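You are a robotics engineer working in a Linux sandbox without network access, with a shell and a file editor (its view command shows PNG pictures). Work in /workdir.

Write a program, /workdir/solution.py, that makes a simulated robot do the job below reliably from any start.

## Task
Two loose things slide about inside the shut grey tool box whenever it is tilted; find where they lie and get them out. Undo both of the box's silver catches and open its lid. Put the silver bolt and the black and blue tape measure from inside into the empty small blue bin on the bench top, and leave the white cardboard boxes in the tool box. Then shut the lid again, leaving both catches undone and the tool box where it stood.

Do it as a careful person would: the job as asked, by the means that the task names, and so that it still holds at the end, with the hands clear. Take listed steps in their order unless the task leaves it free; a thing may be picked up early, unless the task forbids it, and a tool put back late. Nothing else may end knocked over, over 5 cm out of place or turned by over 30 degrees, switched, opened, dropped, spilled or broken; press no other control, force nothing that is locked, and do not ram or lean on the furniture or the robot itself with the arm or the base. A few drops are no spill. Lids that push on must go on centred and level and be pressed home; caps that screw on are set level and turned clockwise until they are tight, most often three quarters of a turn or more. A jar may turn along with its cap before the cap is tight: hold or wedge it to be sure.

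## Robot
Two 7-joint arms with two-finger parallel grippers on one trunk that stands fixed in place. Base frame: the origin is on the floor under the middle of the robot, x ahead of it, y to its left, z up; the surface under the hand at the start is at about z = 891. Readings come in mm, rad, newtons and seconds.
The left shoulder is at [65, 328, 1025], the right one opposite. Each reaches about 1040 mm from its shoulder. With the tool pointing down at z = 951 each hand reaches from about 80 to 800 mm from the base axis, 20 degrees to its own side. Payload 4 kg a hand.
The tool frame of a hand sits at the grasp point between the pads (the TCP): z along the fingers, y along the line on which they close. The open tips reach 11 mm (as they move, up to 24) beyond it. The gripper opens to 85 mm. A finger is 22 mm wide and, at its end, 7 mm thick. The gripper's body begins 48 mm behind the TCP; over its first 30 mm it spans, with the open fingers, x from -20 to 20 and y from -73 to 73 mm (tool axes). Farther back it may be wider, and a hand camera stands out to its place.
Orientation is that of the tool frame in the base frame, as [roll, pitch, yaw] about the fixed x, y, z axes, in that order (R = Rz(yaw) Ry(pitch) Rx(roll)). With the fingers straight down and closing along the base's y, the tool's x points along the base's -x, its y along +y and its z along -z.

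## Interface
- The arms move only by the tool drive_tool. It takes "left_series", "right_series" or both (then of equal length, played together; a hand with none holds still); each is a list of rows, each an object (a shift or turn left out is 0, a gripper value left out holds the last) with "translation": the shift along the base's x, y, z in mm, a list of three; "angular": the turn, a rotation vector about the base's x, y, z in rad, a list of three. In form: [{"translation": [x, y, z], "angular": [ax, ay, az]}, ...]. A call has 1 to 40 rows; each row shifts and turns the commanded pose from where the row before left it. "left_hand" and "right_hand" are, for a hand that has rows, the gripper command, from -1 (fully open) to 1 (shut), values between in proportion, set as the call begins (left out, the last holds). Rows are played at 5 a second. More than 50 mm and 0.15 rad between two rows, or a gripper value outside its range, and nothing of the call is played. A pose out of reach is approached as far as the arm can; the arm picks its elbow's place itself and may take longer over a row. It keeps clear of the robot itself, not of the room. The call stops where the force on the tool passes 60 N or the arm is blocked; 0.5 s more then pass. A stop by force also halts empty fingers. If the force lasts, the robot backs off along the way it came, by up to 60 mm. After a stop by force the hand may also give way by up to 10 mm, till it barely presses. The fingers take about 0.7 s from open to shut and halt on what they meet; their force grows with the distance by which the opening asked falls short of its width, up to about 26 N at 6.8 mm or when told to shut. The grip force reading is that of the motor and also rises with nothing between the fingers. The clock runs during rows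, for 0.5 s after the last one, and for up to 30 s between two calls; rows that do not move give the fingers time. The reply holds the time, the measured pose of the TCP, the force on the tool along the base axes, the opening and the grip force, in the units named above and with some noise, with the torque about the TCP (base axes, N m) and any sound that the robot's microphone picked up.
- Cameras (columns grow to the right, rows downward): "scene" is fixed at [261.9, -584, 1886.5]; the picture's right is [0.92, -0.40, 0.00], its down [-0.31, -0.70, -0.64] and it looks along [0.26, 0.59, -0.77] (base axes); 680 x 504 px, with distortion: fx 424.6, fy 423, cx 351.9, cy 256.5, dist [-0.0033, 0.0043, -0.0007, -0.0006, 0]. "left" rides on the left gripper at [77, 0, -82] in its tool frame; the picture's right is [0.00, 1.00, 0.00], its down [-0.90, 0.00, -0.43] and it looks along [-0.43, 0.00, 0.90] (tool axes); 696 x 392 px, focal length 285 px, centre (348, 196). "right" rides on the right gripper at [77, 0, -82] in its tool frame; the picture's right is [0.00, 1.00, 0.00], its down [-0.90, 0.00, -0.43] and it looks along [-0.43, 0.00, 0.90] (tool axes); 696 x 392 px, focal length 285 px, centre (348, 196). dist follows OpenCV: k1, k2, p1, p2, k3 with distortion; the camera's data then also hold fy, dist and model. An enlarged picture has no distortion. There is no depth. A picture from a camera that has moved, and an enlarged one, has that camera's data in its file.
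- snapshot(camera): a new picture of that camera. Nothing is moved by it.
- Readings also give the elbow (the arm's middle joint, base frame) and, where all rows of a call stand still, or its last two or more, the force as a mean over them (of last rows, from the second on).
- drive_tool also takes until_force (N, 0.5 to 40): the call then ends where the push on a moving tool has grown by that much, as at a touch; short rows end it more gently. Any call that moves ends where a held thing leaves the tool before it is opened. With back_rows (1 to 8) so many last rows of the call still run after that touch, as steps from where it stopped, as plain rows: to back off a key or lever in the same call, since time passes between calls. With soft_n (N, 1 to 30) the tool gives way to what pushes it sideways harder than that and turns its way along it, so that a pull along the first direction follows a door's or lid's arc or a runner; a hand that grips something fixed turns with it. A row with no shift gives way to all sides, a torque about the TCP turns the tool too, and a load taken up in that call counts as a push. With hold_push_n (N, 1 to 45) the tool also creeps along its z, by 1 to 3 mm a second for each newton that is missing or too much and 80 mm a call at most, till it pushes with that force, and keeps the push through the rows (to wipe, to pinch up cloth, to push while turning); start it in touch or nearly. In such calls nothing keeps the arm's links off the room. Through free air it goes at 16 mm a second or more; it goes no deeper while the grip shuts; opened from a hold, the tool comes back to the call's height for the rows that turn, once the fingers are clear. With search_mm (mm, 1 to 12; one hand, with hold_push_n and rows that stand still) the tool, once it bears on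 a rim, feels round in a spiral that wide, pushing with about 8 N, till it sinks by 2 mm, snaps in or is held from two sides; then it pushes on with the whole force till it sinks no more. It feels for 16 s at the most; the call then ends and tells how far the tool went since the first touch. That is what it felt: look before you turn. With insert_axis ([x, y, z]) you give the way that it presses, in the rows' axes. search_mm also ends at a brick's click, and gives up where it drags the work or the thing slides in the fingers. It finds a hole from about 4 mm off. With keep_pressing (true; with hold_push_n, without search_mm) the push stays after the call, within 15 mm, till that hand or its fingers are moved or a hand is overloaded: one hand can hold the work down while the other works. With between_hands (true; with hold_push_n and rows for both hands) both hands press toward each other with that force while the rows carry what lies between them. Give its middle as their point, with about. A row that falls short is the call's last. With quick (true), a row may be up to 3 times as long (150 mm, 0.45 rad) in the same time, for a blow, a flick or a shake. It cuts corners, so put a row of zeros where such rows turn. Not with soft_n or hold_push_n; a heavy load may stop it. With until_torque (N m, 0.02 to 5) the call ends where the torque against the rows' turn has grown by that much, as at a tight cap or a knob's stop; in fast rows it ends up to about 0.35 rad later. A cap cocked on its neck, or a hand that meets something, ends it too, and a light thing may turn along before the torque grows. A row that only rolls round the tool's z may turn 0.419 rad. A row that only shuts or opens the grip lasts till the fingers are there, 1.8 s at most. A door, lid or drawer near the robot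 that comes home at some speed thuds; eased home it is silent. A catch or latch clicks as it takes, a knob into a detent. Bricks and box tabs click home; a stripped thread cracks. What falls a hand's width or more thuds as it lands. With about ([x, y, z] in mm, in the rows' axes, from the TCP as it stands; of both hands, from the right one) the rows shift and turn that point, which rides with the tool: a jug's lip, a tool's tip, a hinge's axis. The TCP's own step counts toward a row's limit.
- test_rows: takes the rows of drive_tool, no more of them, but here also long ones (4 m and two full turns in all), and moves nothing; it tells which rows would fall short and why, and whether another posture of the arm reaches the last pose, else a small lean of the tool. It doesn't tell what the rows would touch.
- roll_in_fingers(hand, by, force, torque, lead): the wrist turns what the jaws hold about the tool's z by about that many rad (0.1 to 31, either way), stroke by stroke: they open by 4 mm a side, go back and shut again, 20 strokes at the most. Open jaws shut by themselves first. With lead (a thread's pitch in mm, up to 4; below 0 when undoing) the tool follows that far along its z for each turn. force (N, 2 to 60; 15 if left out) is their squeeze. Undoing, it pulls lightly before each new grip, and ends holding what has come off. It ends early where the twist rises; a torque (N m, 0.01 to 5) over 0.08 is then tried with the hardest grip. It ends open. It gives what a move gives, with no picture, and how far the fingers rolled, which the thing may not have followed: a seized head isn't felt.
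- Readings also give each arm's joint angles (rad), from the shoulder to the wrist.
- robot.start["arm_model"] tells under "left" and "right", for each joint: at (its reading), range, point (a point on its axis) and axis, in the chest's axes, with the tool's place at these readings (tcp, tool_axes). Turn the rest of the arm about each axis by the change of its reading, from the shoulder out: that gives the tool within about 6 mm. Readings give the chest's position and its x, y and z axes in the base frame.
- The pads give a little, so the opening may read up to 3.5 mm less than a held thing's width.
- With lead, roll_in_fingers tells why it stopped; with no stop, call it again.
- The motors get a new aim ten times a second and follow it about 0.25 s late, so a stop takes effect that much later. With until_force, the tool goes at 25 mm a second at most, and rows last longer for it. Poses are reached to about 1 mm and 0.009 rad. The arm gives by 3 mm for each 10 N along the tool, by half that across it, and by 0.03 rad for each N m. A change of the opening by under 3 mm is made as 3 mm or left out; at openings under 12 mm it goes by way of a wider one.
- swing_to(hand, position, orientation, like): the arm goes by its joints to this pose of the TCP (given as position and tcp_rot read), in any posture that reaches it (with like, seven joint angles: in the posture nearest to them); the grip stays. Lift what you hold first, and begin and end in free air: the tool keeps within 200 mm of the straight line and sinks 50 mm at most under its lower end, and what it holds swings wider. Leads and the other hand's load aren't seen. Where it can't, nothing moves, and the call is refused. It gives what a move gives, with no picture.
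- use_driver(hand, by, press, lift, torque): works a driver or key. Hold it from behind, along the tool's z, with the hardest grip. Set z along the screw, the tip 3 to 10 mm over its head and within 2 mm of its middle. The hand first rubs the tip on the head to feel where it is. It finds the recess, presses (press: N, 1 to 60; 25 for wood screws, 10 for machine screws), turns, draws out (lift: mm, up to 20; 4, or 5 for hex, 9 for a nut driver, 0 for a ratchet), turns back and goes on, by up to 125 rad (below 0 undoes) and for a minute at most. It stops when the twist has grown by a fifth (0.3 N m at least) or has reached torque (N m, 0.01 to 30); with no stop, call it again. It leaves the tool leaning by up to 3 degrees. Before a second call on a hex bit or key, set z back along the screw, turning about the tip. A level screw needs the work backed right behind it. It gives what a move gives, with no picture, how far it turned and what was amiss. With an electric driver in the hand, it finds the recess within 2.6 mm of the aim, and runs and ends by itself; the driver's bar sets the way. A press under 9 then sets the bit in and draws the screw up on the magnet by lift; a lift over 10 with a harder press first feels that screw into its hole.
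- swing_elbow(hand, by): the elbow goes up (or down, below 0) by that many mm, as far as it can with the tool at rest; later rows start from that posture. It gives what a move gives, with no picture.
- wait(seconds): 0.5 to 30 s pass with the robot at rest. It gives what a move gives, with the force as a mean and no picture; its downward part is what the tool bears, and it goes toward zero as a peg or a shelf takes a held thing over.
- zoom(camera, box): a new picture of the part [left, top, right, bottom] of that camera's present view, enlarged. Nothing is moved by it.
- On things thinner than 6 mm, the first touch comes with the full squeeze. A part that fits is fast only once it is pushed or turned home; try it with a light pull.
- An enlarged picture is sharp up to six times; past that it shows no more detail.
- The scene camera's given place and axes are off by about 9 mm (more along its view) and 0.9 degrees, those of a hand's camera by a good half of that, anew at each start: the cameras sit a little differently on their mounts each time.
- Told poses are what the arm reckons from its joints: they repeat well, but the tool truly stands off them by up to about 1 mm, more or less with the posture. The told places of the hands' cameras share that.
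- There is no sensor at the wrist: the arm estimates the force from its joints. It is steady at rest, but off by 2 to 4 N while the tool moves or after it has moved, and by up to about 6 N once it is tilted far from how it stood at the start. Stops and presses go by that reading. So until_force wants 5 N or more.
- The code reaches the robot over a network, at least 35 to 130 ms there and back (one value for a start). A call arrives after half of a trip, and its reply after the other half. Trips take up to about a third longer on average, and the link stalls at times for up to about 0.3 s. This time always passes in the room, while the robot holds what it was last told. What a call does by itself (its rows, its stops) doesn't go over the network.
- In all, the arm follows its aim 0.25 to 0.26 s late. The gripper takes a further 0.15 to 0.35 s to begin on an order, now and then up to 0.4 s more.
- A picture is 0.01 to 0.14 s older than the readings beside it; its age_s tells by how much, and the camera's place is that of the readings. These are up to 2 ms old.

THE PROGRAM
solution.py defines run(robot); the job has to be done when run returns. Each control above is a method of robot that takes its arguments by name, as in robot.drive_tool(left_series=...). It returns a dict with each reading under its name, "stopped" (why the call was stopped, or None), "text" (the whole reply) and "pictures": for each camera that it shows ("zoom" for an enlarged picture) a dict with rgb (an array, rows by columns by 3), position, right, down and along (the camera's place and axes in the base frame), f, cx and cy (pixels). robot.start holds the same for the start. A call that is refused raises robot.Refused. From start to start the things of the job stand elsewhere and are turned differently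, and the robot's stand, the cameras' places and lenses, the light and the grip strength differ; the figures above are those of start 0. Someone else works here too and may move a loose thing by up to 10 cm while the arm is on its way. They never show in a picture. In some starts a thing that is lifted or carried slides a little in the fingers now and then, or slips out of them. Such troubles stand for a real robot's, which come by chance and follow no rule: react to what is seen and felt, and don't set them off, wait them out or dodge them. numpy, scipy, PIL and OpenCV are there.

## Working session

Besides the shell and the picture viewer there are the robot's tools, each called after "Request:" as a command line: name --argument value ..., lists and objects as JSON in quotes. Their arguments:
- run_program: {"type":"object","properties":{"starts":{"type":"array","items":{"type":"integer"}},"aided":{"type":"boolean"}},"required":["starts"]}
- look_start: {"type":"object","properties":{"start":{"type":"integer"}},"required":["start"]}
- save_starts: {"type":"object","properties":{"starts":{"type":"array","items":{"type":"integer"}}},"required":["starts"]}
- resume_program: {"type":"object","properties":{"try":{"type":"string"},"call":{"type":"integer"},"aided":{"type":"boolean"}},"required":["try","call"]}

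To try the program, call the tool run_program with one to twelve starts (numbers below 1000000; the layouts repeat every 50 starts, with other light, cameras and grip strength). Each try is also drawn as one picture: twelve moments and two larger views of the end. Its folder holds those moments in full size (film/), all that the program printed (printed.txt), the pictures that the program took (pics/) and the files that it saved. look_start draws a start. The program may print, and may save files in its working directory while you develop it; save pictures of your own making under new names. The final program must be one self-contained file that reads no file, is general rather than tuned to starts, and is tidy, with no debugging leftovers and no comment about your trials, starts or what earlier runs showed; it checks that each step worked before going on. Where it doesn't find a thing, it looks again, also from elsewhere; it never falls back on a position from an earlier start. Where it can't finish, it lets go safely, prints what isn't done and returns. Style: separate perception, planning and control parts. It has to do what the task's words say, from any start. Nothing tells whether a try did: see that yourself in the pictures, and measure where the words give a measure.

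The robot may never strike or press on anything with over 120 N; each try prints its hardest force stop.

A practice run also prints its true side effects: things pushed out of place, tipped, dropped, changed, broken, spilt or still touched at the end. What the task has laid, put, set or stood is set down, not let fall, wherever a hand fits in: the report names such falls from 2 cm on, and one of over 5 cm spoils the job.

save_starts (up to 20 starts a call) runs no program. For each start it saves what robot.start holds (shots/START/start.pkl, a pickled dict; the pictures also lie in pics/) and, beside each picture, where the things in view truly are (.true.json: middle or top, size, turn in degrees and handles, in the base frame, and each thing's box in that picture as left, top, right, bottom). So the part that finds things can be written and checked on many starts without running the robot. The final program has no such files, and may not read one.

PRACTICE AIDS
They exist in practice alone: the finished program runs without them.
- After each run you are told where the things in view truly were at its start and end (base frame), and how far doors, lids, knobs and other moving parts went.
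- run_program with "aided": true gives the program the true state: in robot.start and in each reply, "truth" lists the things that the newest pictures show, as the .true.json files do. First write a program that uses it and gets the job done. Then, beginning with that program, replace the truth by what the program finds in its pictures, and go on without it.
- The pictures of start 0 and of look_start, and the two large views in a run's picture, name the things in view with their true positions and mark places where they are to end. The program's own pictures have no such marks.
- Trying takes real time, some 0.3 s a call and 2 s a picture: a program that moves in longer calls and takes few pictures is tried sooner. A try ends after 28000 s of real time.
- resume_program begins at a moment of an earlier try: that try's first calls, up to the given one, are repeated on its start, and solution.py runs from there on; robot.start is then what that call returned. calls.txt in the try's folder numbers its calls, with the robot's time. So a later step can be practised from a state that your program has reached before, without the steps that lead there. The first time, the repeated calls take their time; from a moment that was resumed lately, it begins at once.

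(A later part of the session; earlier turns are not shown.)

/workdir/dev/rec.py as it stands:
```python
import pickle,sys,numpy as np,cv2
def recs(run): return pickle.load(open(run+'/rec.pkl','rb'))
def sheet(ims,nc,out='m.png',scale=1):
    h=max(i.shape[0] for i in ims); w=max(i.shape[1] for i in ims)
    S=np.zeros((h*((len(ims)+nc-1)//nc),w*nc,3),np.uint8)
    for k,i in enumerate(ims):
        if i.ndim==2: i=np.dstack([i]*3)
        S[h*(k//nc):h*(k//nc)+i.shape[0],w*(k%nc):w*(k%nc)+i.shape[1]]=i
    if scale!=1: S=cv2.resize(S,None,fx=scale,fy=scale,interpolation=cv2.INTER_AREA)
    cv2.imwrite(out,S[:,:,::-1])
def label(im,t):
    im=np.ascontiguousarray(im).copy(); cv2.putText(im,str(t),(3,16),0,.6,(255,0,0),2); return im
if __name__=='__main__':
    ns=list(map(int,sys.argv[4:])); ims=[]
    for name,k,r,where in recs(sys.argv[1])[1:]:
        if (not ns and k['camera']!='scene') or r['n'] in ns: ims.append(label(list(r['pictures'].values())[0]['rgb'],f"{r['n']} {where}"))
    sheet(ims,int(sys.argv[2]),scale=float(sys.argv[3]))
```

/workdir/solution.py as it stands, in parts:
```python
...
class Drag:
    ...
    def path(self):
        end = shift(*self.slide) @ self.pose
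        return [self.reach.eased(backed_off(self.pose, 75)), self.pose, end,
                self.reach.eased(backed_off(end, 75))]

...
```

Request:
run_program --starts '[1034,1035,1036,1037,1038,1039,1040,1041,1042,1043,1056,1058]'

```text
start 1034: the program ran to its end; ended at 293 s after 144 calls; force stops 0; side effects: none; picture: runs/041_start1034/film.png
truly, at the start (base frame, mm): left tool box catch middle [484.0, 310.0, 1009.0], turned to 0.0 degrees (shut 0.0, open 80.0); right tool box catch middle [484.0, 90.0, 1009.0], turned to 0.0 degrees (shut 0.0, open 80.0); tool box lid middle [598.0, 200.0, 1057.0], turned to -0.0 degrees (shut 0.0, open 105.0); small storage bin middle [400.0, -335.0, 966.0], turned 0.0 degrees; tool box middle [603.0, 200.0, 954.0], turned -90.0 degrees
truly, at the end (base frame, mm): left tool box catch middle [469.0, 309.0, 979.0], turned to 80.0 degrees (shut 0.0, open 80.0); right tool box catch middle [469.0, 89.0, 979.0], turned to 80.0 degrees (shut 0.0, open 80.0); tool box lid middle [597.0, 199.0, 1057.0], turned to -0.0 degrees (shut 0.0, open 105.0); bolt middle [399.0, -303.0, 904.0], turned -91.0 degrees; small storage bin middle [400.0, -335.0, 966.0], turned 0.0 degrees; tape measure middle [399.0, -398.0, 928.0], turned 91.0 degrees
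truly, parts that move: left tool box catch turns from 0 (shut) to 80 (open) degrees: 0 at the start, 0 to 80 on the way, 80 at the end; right tool box catch turns from 0 (shut) to 80 (open) degrees: 0 at the start, 0 to 80 on the way, 80 at the end; tool box lid turns from 0 (shut) to 105 (open) degrees: -0 at the start, -0 to 105 on the way, -0 at the end
All steps are done. The tool box stands 2 mm and 1 degrees from where it stood.

start 1035: the program ran to its end; ended at 266 s after 138 calls; force stops 0; side effects: none; picture: runs/041_start1035/film.png
truly, at the start (base frame, mm): left tool box catch middle [484.0, 360.0, 1009.0], turned to 0.0 degrees (shut 0.0, open 80.0); right tool box catch middle [484.0, 140.0, 1009.0], turned to 0.0 degrees (shut 0.0, open 80.0); tool box lid middle [598.0, 250.0, 1057.0], turned to -0.0 degrees (shut 0.0, open 105.0); small storage bin middle [425.0, -242.0, 966.0], turned 171.0 degrees
truly, at the end (base frame, mm): left tool box catch middle [469.0, 362.0, 979.0], turned to 80.0 degrees (shut 0.0, open 80.0); right tool box catch middle [467.0, 142.0, 979.0], turned to 80.0 degrees (shut 0.0, open 80.0); tool box lid middle [596.0, 251.0, 1057.0], turned to -0.0 degrees (shut 0.0, open 105.0); bolt middle [431.0, -197.0, 904.0], turned -101.0 degrees; small storage bin middle [425.0, -242.0, 966.0], turned 171.0 degrees; tape measure middle [416.0, -288.0, 928.0], turned -100.0 degrees
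truly, parts that move: left tool box catch turns from 0 (shut) to 80 (open) degrees: 0 at the start, 0 to 80 on the way, 80 at the end; right tool box catch turns from 0 (shut) to 80 (open) degrees: 0 at the start, 0 to 80 on the way, 80 at the end; tool box lid turns from 0 (shut) to 105 (open) degrees: -0 at the start, -0 to 105 on the way, -0 at the end
All steps are done. The tool box stands 4 mm and 0 degrees from where it stood.

start 1036: the program ran to its end; ended at 260 s after 140 calls; force stops 0; side effects: none; picture: runs/041_start1036/film.png
truly, at the start (base frame, mm): left tool box catch middle [484.0, 360.0, 1009.0], turned to 0.0 degrees (shut 0.0, open 80.0); right tool box catch middle [484.0, 140.0, 1009.0], turned to 0.0 degrees (shut 0.0, open 80.0); tool box lid middle [598.0, 250.0, 1057.0], turned to -0.0 degrees (shut 0.0, open 105.0); small storage bin middle [427.0, -126.0, 966.0], turned -8.0 degrees
truly, at the end (base frame, mm): left tool box catch middle [469.0, 360.0, 979.0], turned to 80.0 degrees (shut 0.0, open 80.0); right tool box catch middle [469.0, 140.0, 979.0], turned to 80.0 degrees (shut 0.0, open 80.0); tool box lid middle [598.0, 250.0, 1057.0], turned to -0.0 degrees (shut 0.0, open 105.0); bolt middle [432.0, -82.0, 904.0], turned 81.0 degrees; small storage bin middle [427.0, -126.0, 966.0], turned -8.0 degrees; tape measure middle [421.0, -167.0, 928.0], turned 63.0 degrees
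truly, parts that move: left tool box catch turns from 0 (shut) to 80 (open) degrees: 0 at the start, 0 to 80 on the way, 80 at the end; right tool box catch turns from 0 (shut) to 80 (open) degrees: 0 at the start, 0 to 80 on the way, 80 at the end; tool box lid turns from 0 (shut) to 105 (open) degrees: -0 at the start, -0 to 105 on the way, -0 at the end
All steps are done. The tool box stands 1 mm and 0 degrees from where it stood.

start 1037: the program ran to its end; ended at 325 s after 150 calls; force stops 0; side effects: none; picture: runs/041_start1037/film.png
truly, at the start (base frame, mm): left tool box catch middle [434.0, 260.0, 1009.0], turned to 0.0 degrees (shut 0.0, open 80.0); right tool box catch middle [434.0, 40.0, 1009.0], turned to 0.0 degrees (shut 0.0, open 80.0); tool box lid middle [548.0, 150.0, 1057.0], turned to -0.0 degrees (shut 0.0, open 105.0); small storage bin middle [336.0, -434.0, 966.0], turned 171.0 degrees; tool box middle [553.0, 150.0, 954.0], turned -90.0 degrees
truly, at the end (base frame, mm): left tool box catch middle [419.0, 260.0, 979.0], turned to 80.0 degrees (shut 0.0, open 80.0); right tool box catch middle [419.0, 40.0, 979.0], turned to 80.0 degrees (shut 0.0, open 80.0); tool box lid middle [548.0, 150.0, 1057.0], turned to -0.0 degrees (shut 0.0, open 105.0); bolt middle [341.0, -389.0, 904.0], turned 99.0 degrees; small storage bin middle [336.0, -434.0, 966.0], turned 171.0 degrees; tape measure middle [330.0, -478.0, 928.0], turned 81.0 degrees
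truly, parts that move: left tool box catch turns from 0 (shut) to 80 (open) degrees: 0 at the start, 0 to 80 on the way, 80 at the end; right tool box catch turns from 0 (shut) to 80 (open) degrees: 0 at the start, 0 to 80 on the way, 80 at the end; tool box lid turns from 0 (shut) to 105 (open) degrees: -0 at the start, -0 to 105 on the way, -0 at the end
All steps are done. The tool box stands 2 mm and 0 degrees from where it stood.

start 1038: the program ran to its end; ended at 268 s after 145 calls; force stops 0; side effects: none; picture: runs/041_start1038/film.png
truly, at the start (base frame, mm): left tool box catch middle [434.0, 310.0, 1009.0], turned to 0.0 degrees (shut 0.0, open 80.0); right tool box catch middle [434.0, 90.0, 1009.0], turned to 0.0 degrees (shut 0.0, open 80.0); tool box lid middle [548.0, 200.0, 1057.0], turned to -0.0 degrees (shut 0.0, open 105.0); small storage bin middle [327.0, -230.0, 966.0], turned -2.0 degrees; tool box middle [553.0, 200.0, 954.0], turned -90.0 degrees
truly, at the end (base frame, mm): left tool box catch middle [419.0, 311.0, 979.0], turned to 80.0 degrees (shut 0.0, open 80.0); right tool box catch middle [419.0, 91.0, 979.0], turned to 80.0 degrees (shut 0.0, open 80.0); tool box lid middle [548.0, 200.0, 1057.0], turned to -0.0 degrees (shut 0.0, open 105.0); small storage bin middle [327.0, -230.0, 966.0], turned -2.0 degrees; tape measure middle [326.0, -277.0, 928.0], turned -71.0 degrees
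truly, parts that move: left tool box catch turns from 0 (shut) to 80 (open) degrees: 0 at the start, 0 to 80 on the way, 80 at the end; right tool box catch turns from 0 (shut) to 80 (open) degrees: 0 at the start, 0 to 80 on the way, 80 at the end; tool box lid turns from 0 (shut) to 105 (open) degrees: -0 at the start, -0 to 105 on the way, -0 at the end
All steps are done. The tool box stands 1 mm and 1 degrees from where it stood.

start 1039: the program ran to its end; ended at 335 s after 152 calls; force stops 0; side effects: none; picture: runs/041_start1039/film.png
truly, at the start (base frame, mm): left tool box catch middle [484.0, 310.0, 1009.0], turned to 0.0 degrees (shut 0.0, open 80.0); right tool box catch middle [484.0, 90.0, 1009.0], turned to 0.0 degrees (shut 0.0, open 80.0); tool box lid middle [598.0, 200.0, 1057.0], turned to -0.0 degrees (shut 0.0, open 105.0); small storage bin middle [425.0, -423.0, 966.0], turned 174.0 degrees; tool box middle [603.0, 200.0, 954.0], turned -90.0 degrees
truly, at the end (base frame, mm): left tool box catch middle [469.0, 311.0, 979.0], turned to 80.0 degrees (shut 0.0, open 80.0); right tool box catch middle [468.0, 91.0, 979.0], turned to 80.0 degrees (shut 0.0, open 80.0); tool box lid middle [597.0, 201.0, 1057.0], turned to -0.0 degrees (shut 0.0, open 105.0); bolt middle [416.0, -485.0, 904.0], turned -100.0 degrees; small storage bin middle [425.0, -423.0, 966.0], turned 174.0 degrees; tape measure middle [430.0, -381.0, 928.0], turned -97.0 degrees
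truly, parts that move: left tool box catch turns from 0 (shut) to 80 (open) degrees: 0 at the start, 0 to 80 on the way, 80 at the end; right tool box catch turns from 0 (shut) to 80 (open) degrees: 0 at the start, 0 to 80 on the way, 80 at the end; tool box lid turns from 0 (shut) to 105 (open) degrees: -0 at the start, -0 to 105 on the way, -0 at the end
All steps are done. The tool box stands 2 mm and 0 degrees from where it stood.

start 1040: the program ran to its end; ended at 258 s after 139 calls; force stops 0; side effects: none; picture: runs/041_start1040/film.png
truly, at the start (base frame, mm): left tool box catch middle [484.0, 260.0, 1009.0], turned to 0.0 degrees (shut 0.0, open 80.0); right tool box catch middle [484.0, 40.0, 1009.0], turned to 0.0 degrees (shut 0.0, open 80.0); tool box lid middle [598.0, 150.0, 1057.0], turned to -0.0 degrees (shut 0.0, open 105.0); small storage bin middle [431.0, -249.0, 966.0], turned -176.0 degrees; tool box middle [603.0, 150.0, 954.0], turned -90.0 degrees
truly, at the end (base frame, mm): left tool box catch middle [469.0, 261.0, 979.0], turned to 80.0 degrees (shut 0.0, open 80.0); right tool box catch middle [469.0, 41.0, 979.0], turned to 80.0 degrees (shut 0.0, open 80.0); tool box lid middle [598.0, 150.0, 1057.0], turned to -0.0 degrees (shut 0.0, open 105.0); small storage bin middle [431.0, -249.0, 966.0], turned -176.0 degrees; tape measure middle [436.0, -298.0, 928.0], turned -84.0 degrees
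truly, parts that move: left tool box catch turns from 0 (shut) to 80 (open) degrees: 0 at the start, 0 to 80 on the way, 80 at the end; right tool box catch turns from 0 (shut) to 80 (open) degrees: 0 at the start, 0 to 80 on the way, 80 at the end; tool box lid turns from 0 (shut) to 105 (open) degrees: -0 at the start, -0 to 105 on the way, -0 at the end
All steps are done. The tool box stands 3 mm and 0 degrees from where it stood.

start 1041: the program ran to its end; ended at 306 s after 145 calls; force stops 0; side effects: none; picture: runs/041_start1041/film.png
truly, at the start (base frame, mm): left tool box catch middle [484.0, 310.0, 1009.0], turned to 0.0 degrees (shut 0.0, open 80.0); right tool box catch middle [484.0, 90.0, 1009.0], turned to 0.0 degrees (shut 0.0, open 80.0); tool box lid middle [598.0, 200.0, 1057.0], turned to -0.0 degrees (shut 0.0, open 105.0); small storage bin middle [418.0, -336.0, 966.0], turned -171.0 degrees; tool box middle [603.0, 200.0, 954.0], turned -90.0 degrees
truly, at the end (base frame, mm): left tool box catch middle [469.0, 310.0, 979.0], turned to 80.0 degrees (shut 0.0, open 80.0); right tool box catch middle [469.0, 90.0, 979.0], turned to 80.0 degrees (shut 0.0, open 80.0); tool box lid middle [598.0, 200.0, 1057.0], turned to -0.0 degrees (shut 0.0, open 105.0); bolt middle [416.0, -307.0, 904.0], turned -82.0 degrees; small storage bin middle [418.0, -336.0, 966.0], turned -171.0 degrees; tape measure middle [424.0, -394.0, 928.0], turned 119.0 degrees
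truly, parts that move: left tool box catch turns from 0 (shut) to 80 (open) degrees: 0 at the start, 0 to 80 on the way, 80 at the end; right tool box catch turns from 0 (shut) to 80 (open) degrees: 0 at the start, 0 to 80 on the way, 80 at the end; tool box lid turns from 0 (shut) to 105 (open) degrees: -0 at the start, -0 to 105 on the way, -0 at the end
All steps are done. The tool box stands 0 mm and 1 degrees from where it stood.

start 1042: the program ran to its end; ended at 323 s after 151 calls; force stops 0; side effects: none; picture: runs/041_start1042/film.png
truly, at the start (base frame, mm): left tool box catch middle [534.0, 260.0, 1009.0], turned to 0.0 degrees (shut 0.0, open 80.0); right tool box catch middle [534.0, 40.0, 1009.0], turned to 0.0 degrees (shut 0.0, open 80.0); tool box lid middle [648.0, 150.0, 1057.0], turned to -0.0 degrees (shut 0.0, open 105.0); small storage bin middle [498.0, -338.0, 966.0], turned -177.0 degrees; tool box middle [653.0, 150.0, 954.0], turned -90.0 degrees
truly, at the end (base frame, mm): left tool box catch middle [519.0, 260.0, 979.0], turned to 79.9 degrees (shut 0.0, open 80.0); right tool box catch middle [519.0, 40.0, 979.0], turned to 80.0 degrees (shut 0.0, open 80.0); tool box lid middle [648.0, 150.0, 1057.0], turned to -0.0 degrees (shut 0.0, open 105.0); bolt middle [497.0, -354.0, 904.0], turned -90.0 degrees; small storage bin middle [498.0, -338.0, 966.0], turned -177.0 degrees; tape measure middle [498.0, -264.0, 928.0], turned -87.0 degrees
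truly, parts that move: left tool box catch turns from 0 (shut) to 80 (open) degrees: 0 at the start, 0 to 79.9 on the way, 79.9 at the end; right tool box catch turns from 0 (shut) to 80 (open) degrees: 0 at the start, 0 to 80 on the way, 80 at the end; tool box lid turns from 0 (shut) to 105 (open) degrees: -0 at the start, -0 to 105 on the way, -0 at the end
All steps are done. The tool box stands 1 mm and 0 degrees from where it stood.

start 1043: the program ran to its end; ended at 301 s after 144 calls; force stops 0; side effects: none; picture: runs/041_start1043/film.png
truly, at the start (base frame, mm): left tool box catch middle [434.0, 260.0, 1009.0], turned to 0.0 degrees (shut 0.0, open 80.0); right tool box catch middle [434.0, 40.0, 1009.0], turned to 0.0 degrees (shut 0.0, open 80.0); tool box lid middle [548.0, 150.0, 1057.0], turned to -0.0 degrees (shut 0.0, open 105.0); small storage bin middle [345.0, -378.0, 966.0], turned 175.0 degrees; tool box middle [553.0, 150.0, 954.0], turned -90.0 degrees
truly, at the end (base frame, mm): left tool box catch middle [419.0, 261.0, 979.0], turned to 80.0 degrees (shut 0.0, open 80.0); right tool box catch middle [419.0, 41.0, 979.0], turned to 80.0 degrees (shut 0.0, open 80.0); tool box lid middle [548.0, 150.0, 1057.0], turned to -0.0 degrees (shut 0.0, open 105.0); small storage bin middle [345.0, -378.0, 966.0], turned 175.0 degrees; tape measure middle [339.0, -455.0, 928.0], turned 86.0 degrees
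truly, parts that move: left tool box catch turns from 0 (shut) to 80 (open) degrees: 0 at the start, 0 to 80 on the way, 80 at the end; right tool box catch turns from 0 (shut) to 80 (open) degrees: 0 at the start, 0 to 80 on the way, 80 at the end; tool box lid turns from 0 (shut) to 105 (open) degrees: -0 at the start, -0 to 105 on the way, -0 at the end
All steps are done. The tool box stands 1 mm and 0 degrees from where it stood.

start 1056: the program ran to its end; ended at 382 s after 176 calls; force stops 0; side effects: none; picture: runs/041_start1056/film.png
truly, at the start (base frame, mm): left tool box catch middle [534.0, 260.0, 1009.0], turned to 0.0 degrees (shut 0.0, open 80.0); right tool box catch middle [534.0, 40.0, 1009.0], turned to 0.0 degrees (shut 0.0, open 80.0); tool box lid middle [648.0, 150.0, 1057.0], turned to -0.0 degrees (shut 0.0, open 105.0); small storage bin middle [478.0, -420.0, 966.0], turned 6.0 degrees; tool box middle [653.0, 150.0, 954.0], turned -90.0 degrees
truly, at the end (base frame, mm): left tool box catch middle [520.0, 261.0, 979.0], turned to 80.0 degrees (shut 0.0, open 80.0); right tool box catch middle [519.0, 41.0, 979.0], turned to 80.0 degrees (shut 0.0, open 80.0); tool box lid middle [648.0, 151.0, 1057.0], turned to -0.0 degrees (shut 0.0, open 105.0); bolt middle [471.0, -371.0, 904.0], turned -65.0 degrees; small storage bin middle [478.0, -420.0, 966.0], turned 6.0 degrees; tape measure middle [486.0, -466.0, 928.0], turned 96.0 degrees
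truly, parts that move: left tool box catch turns from 0 (shut) to 80 (open) degrees: 0 at the start, 0 to 80 on the way, 80 at the end; right tool box catch turns from 0 (shut) to 80 (open) degrees: 0 at the start, 0 to 80 on the way, 80 at the end; tool box lid turns from 0 (shut) to 105 (open) degrees: -0 at the start, -0 to 105 on the way, -0 at the end
All steps are done. The tool box stands 2 mm and 0 degrees from where it stood.

start 1058: the program ran to its end; ended at 334 s after 157 calls; force stops 0; side effects: none; picture: runs/041_start1058/film.png
truly, at the start (base frame, mm): left tool box catch middle [484.0, 260.0, 1009.0], turned to 0.0 degrees (shut 0.0, open 80.0); right tool box catch middle [484.0, 40.0, 1009.0], turned to 0.0 degrees (shut 0.0, open 80.0); tool box lid middle [598.0, 150.0, 1057.0], turned to -0.0 degrees (shut 0.0, open 105.0); small storage bin middle [434.0, -463.0, 966.0], turned 6.0 degrees; tool box middle [603.0, 150.0, 954.0], turned -90.0 degrees
truly, at the end (base frame, mm): left tool box catch middle [469.0, 260.0, 979.0], turned to 80.0 degrees (shut 0.0, open 80.0); right tool box catch middle [469.0, 40.0, 979.0], turned to 80.0 degrees (shut 0.0, open 80.0); tool box lid middle [598.0, 150.0, 1057.0], turned to -0.0 degrees (shut 0.0, open 105.0); bolt middle [428.0, -412.0, 904.0], turned -84.0 degrees; small storage bin middle [434.0, -463.0, 966.0], turned 6.0 degrees; tape measure middle [439.0, -491.0, 928.0], turned 96.0 degrees
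truly, parts that move: left tool box catch turns from 0 (shut) to 80 (open) degrees: 0 at the start, 0 to 80 on the way, 80 at the end; right tool box catch turns from 0 (shut) to 80 (open) degrees: 0 at the start, 0 to 80 on the way, 80 at the end; tool box lid turns from 0 (shut) to 105 (open) degrees: -0 at the start, -0 to 105 on the way, -0 at the end
All steps are done. The tool box stands 1 mm and 1 degrees from where it stood.
```

```bash
cd /workdir && python3 - <<'E'
import sys,glob,os,cv2
sys.path.insert(0,'dev')
from rec import sheet,label
ims=[]
for n in (1025,1031,1038,1040,1043):
    fs=sorted(glob.glob(f'runs/04?_start{n}/pics/*.png'))
    ims+=[label(cv2.imread(f)[:,:,::-1],f'{n} '+os.path.basename(f)) for f in (fs[-6],fs[-5],fs[-1])]
sheet(ims,3,scale=.62)
E
md5sum solution.py runs/039_start1010/solution.py runs/041_start1058/solution.py; grep -c . runs/0{39,40,41}_*/printed.txt | grep -v ':1$'; cat runs/0{39,40,41}_*/printed.txt | grep -v "^All steps"; grep -n "note(\|truth\|pickle\|imwrite\|imread" solution.py; python3 - <<'E'
import ast,re
s=open('/workdir/solution.py').read(); t=ast.parse(s)
names={n.name for n in ast.walk(t) if isinstance(n,(ast.FunctionDef,ast.ClassDef))}
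print('unused:',[n for n in names if len(re.findall(r'\b'+n+r'\b',s))<2 and not n.startswith('__') and n!='run'])
E
```

```text
799f55aa8073eeb80d59f4fa0bbb88e7  solution.py
799f55aa8073eeb80d59f4fa0bbb88e7  runs/039_start1010/solution.py
799f55aa8073eeb80d59f4fa0bbb88e7  runs/041_start1058/solution.py
runs/039_start1015/printed.txt:2
runs/039_start1020/printed.txt:3
runs/040_start1028/printed.txt:2
While trying to put the bolt into the bin: the bolt slipped out of the fingers.
While trying to put the tape measure into the bin: the tape measure slipped out of the fingers.
While trying to put the tape measure into the bin: the tape measure slipped out of the fingers.
While trying to put the bolt into the bin: the bolt slipped out of the fingers.
unused: []
```

View /workdir/m.png

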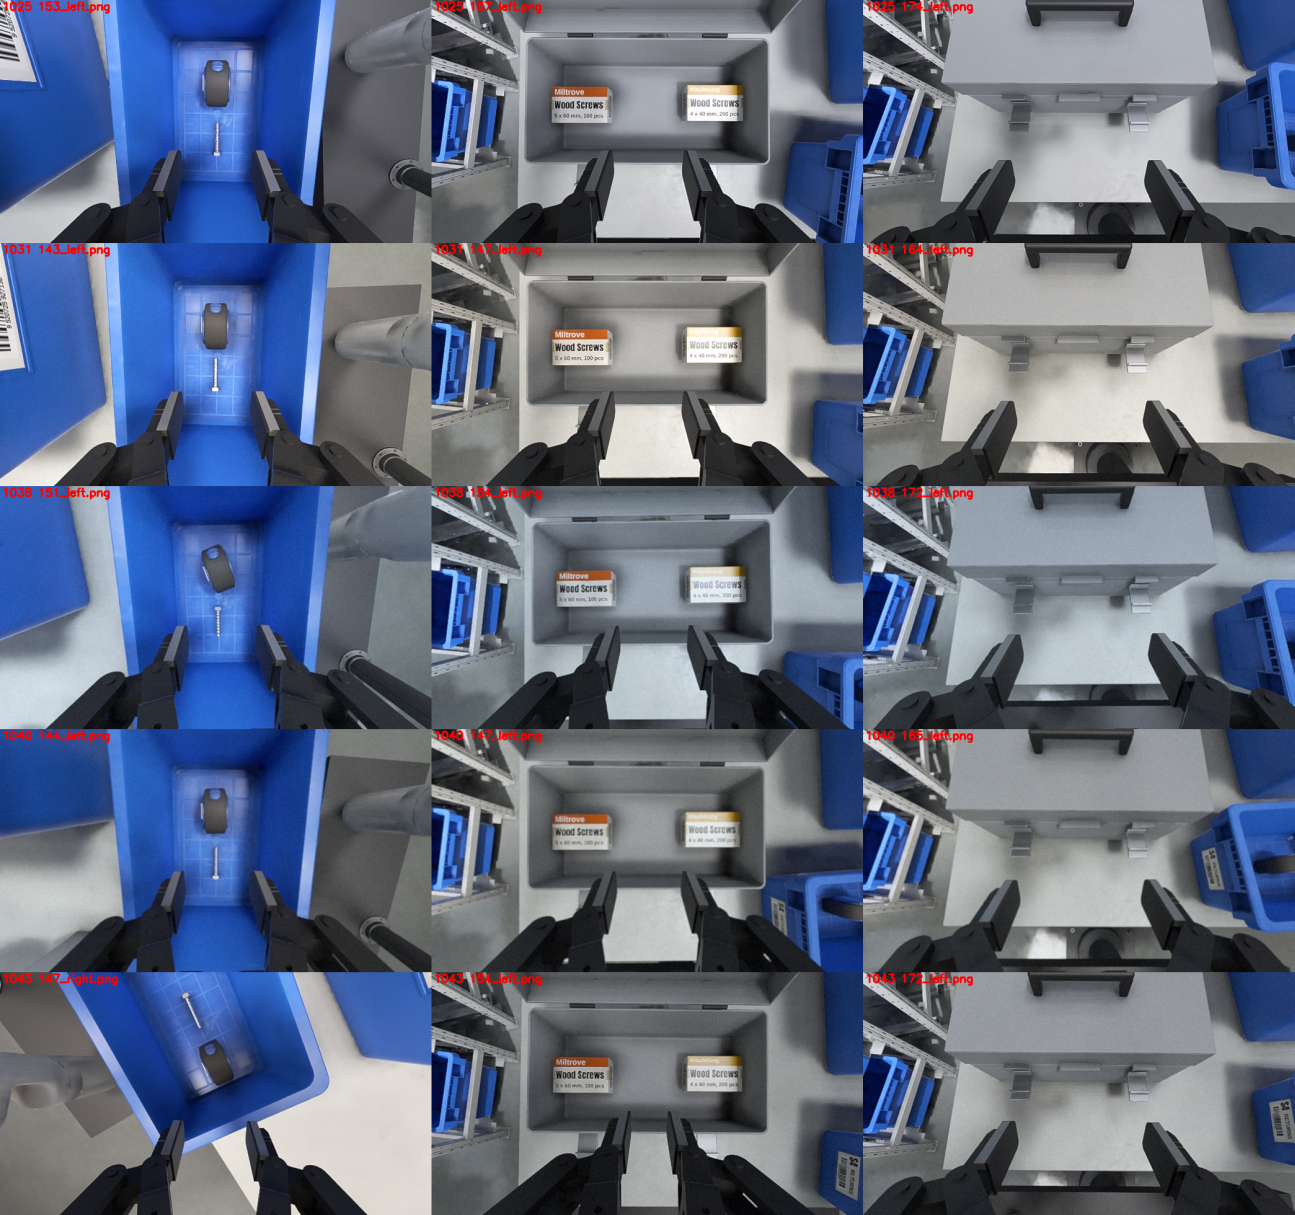

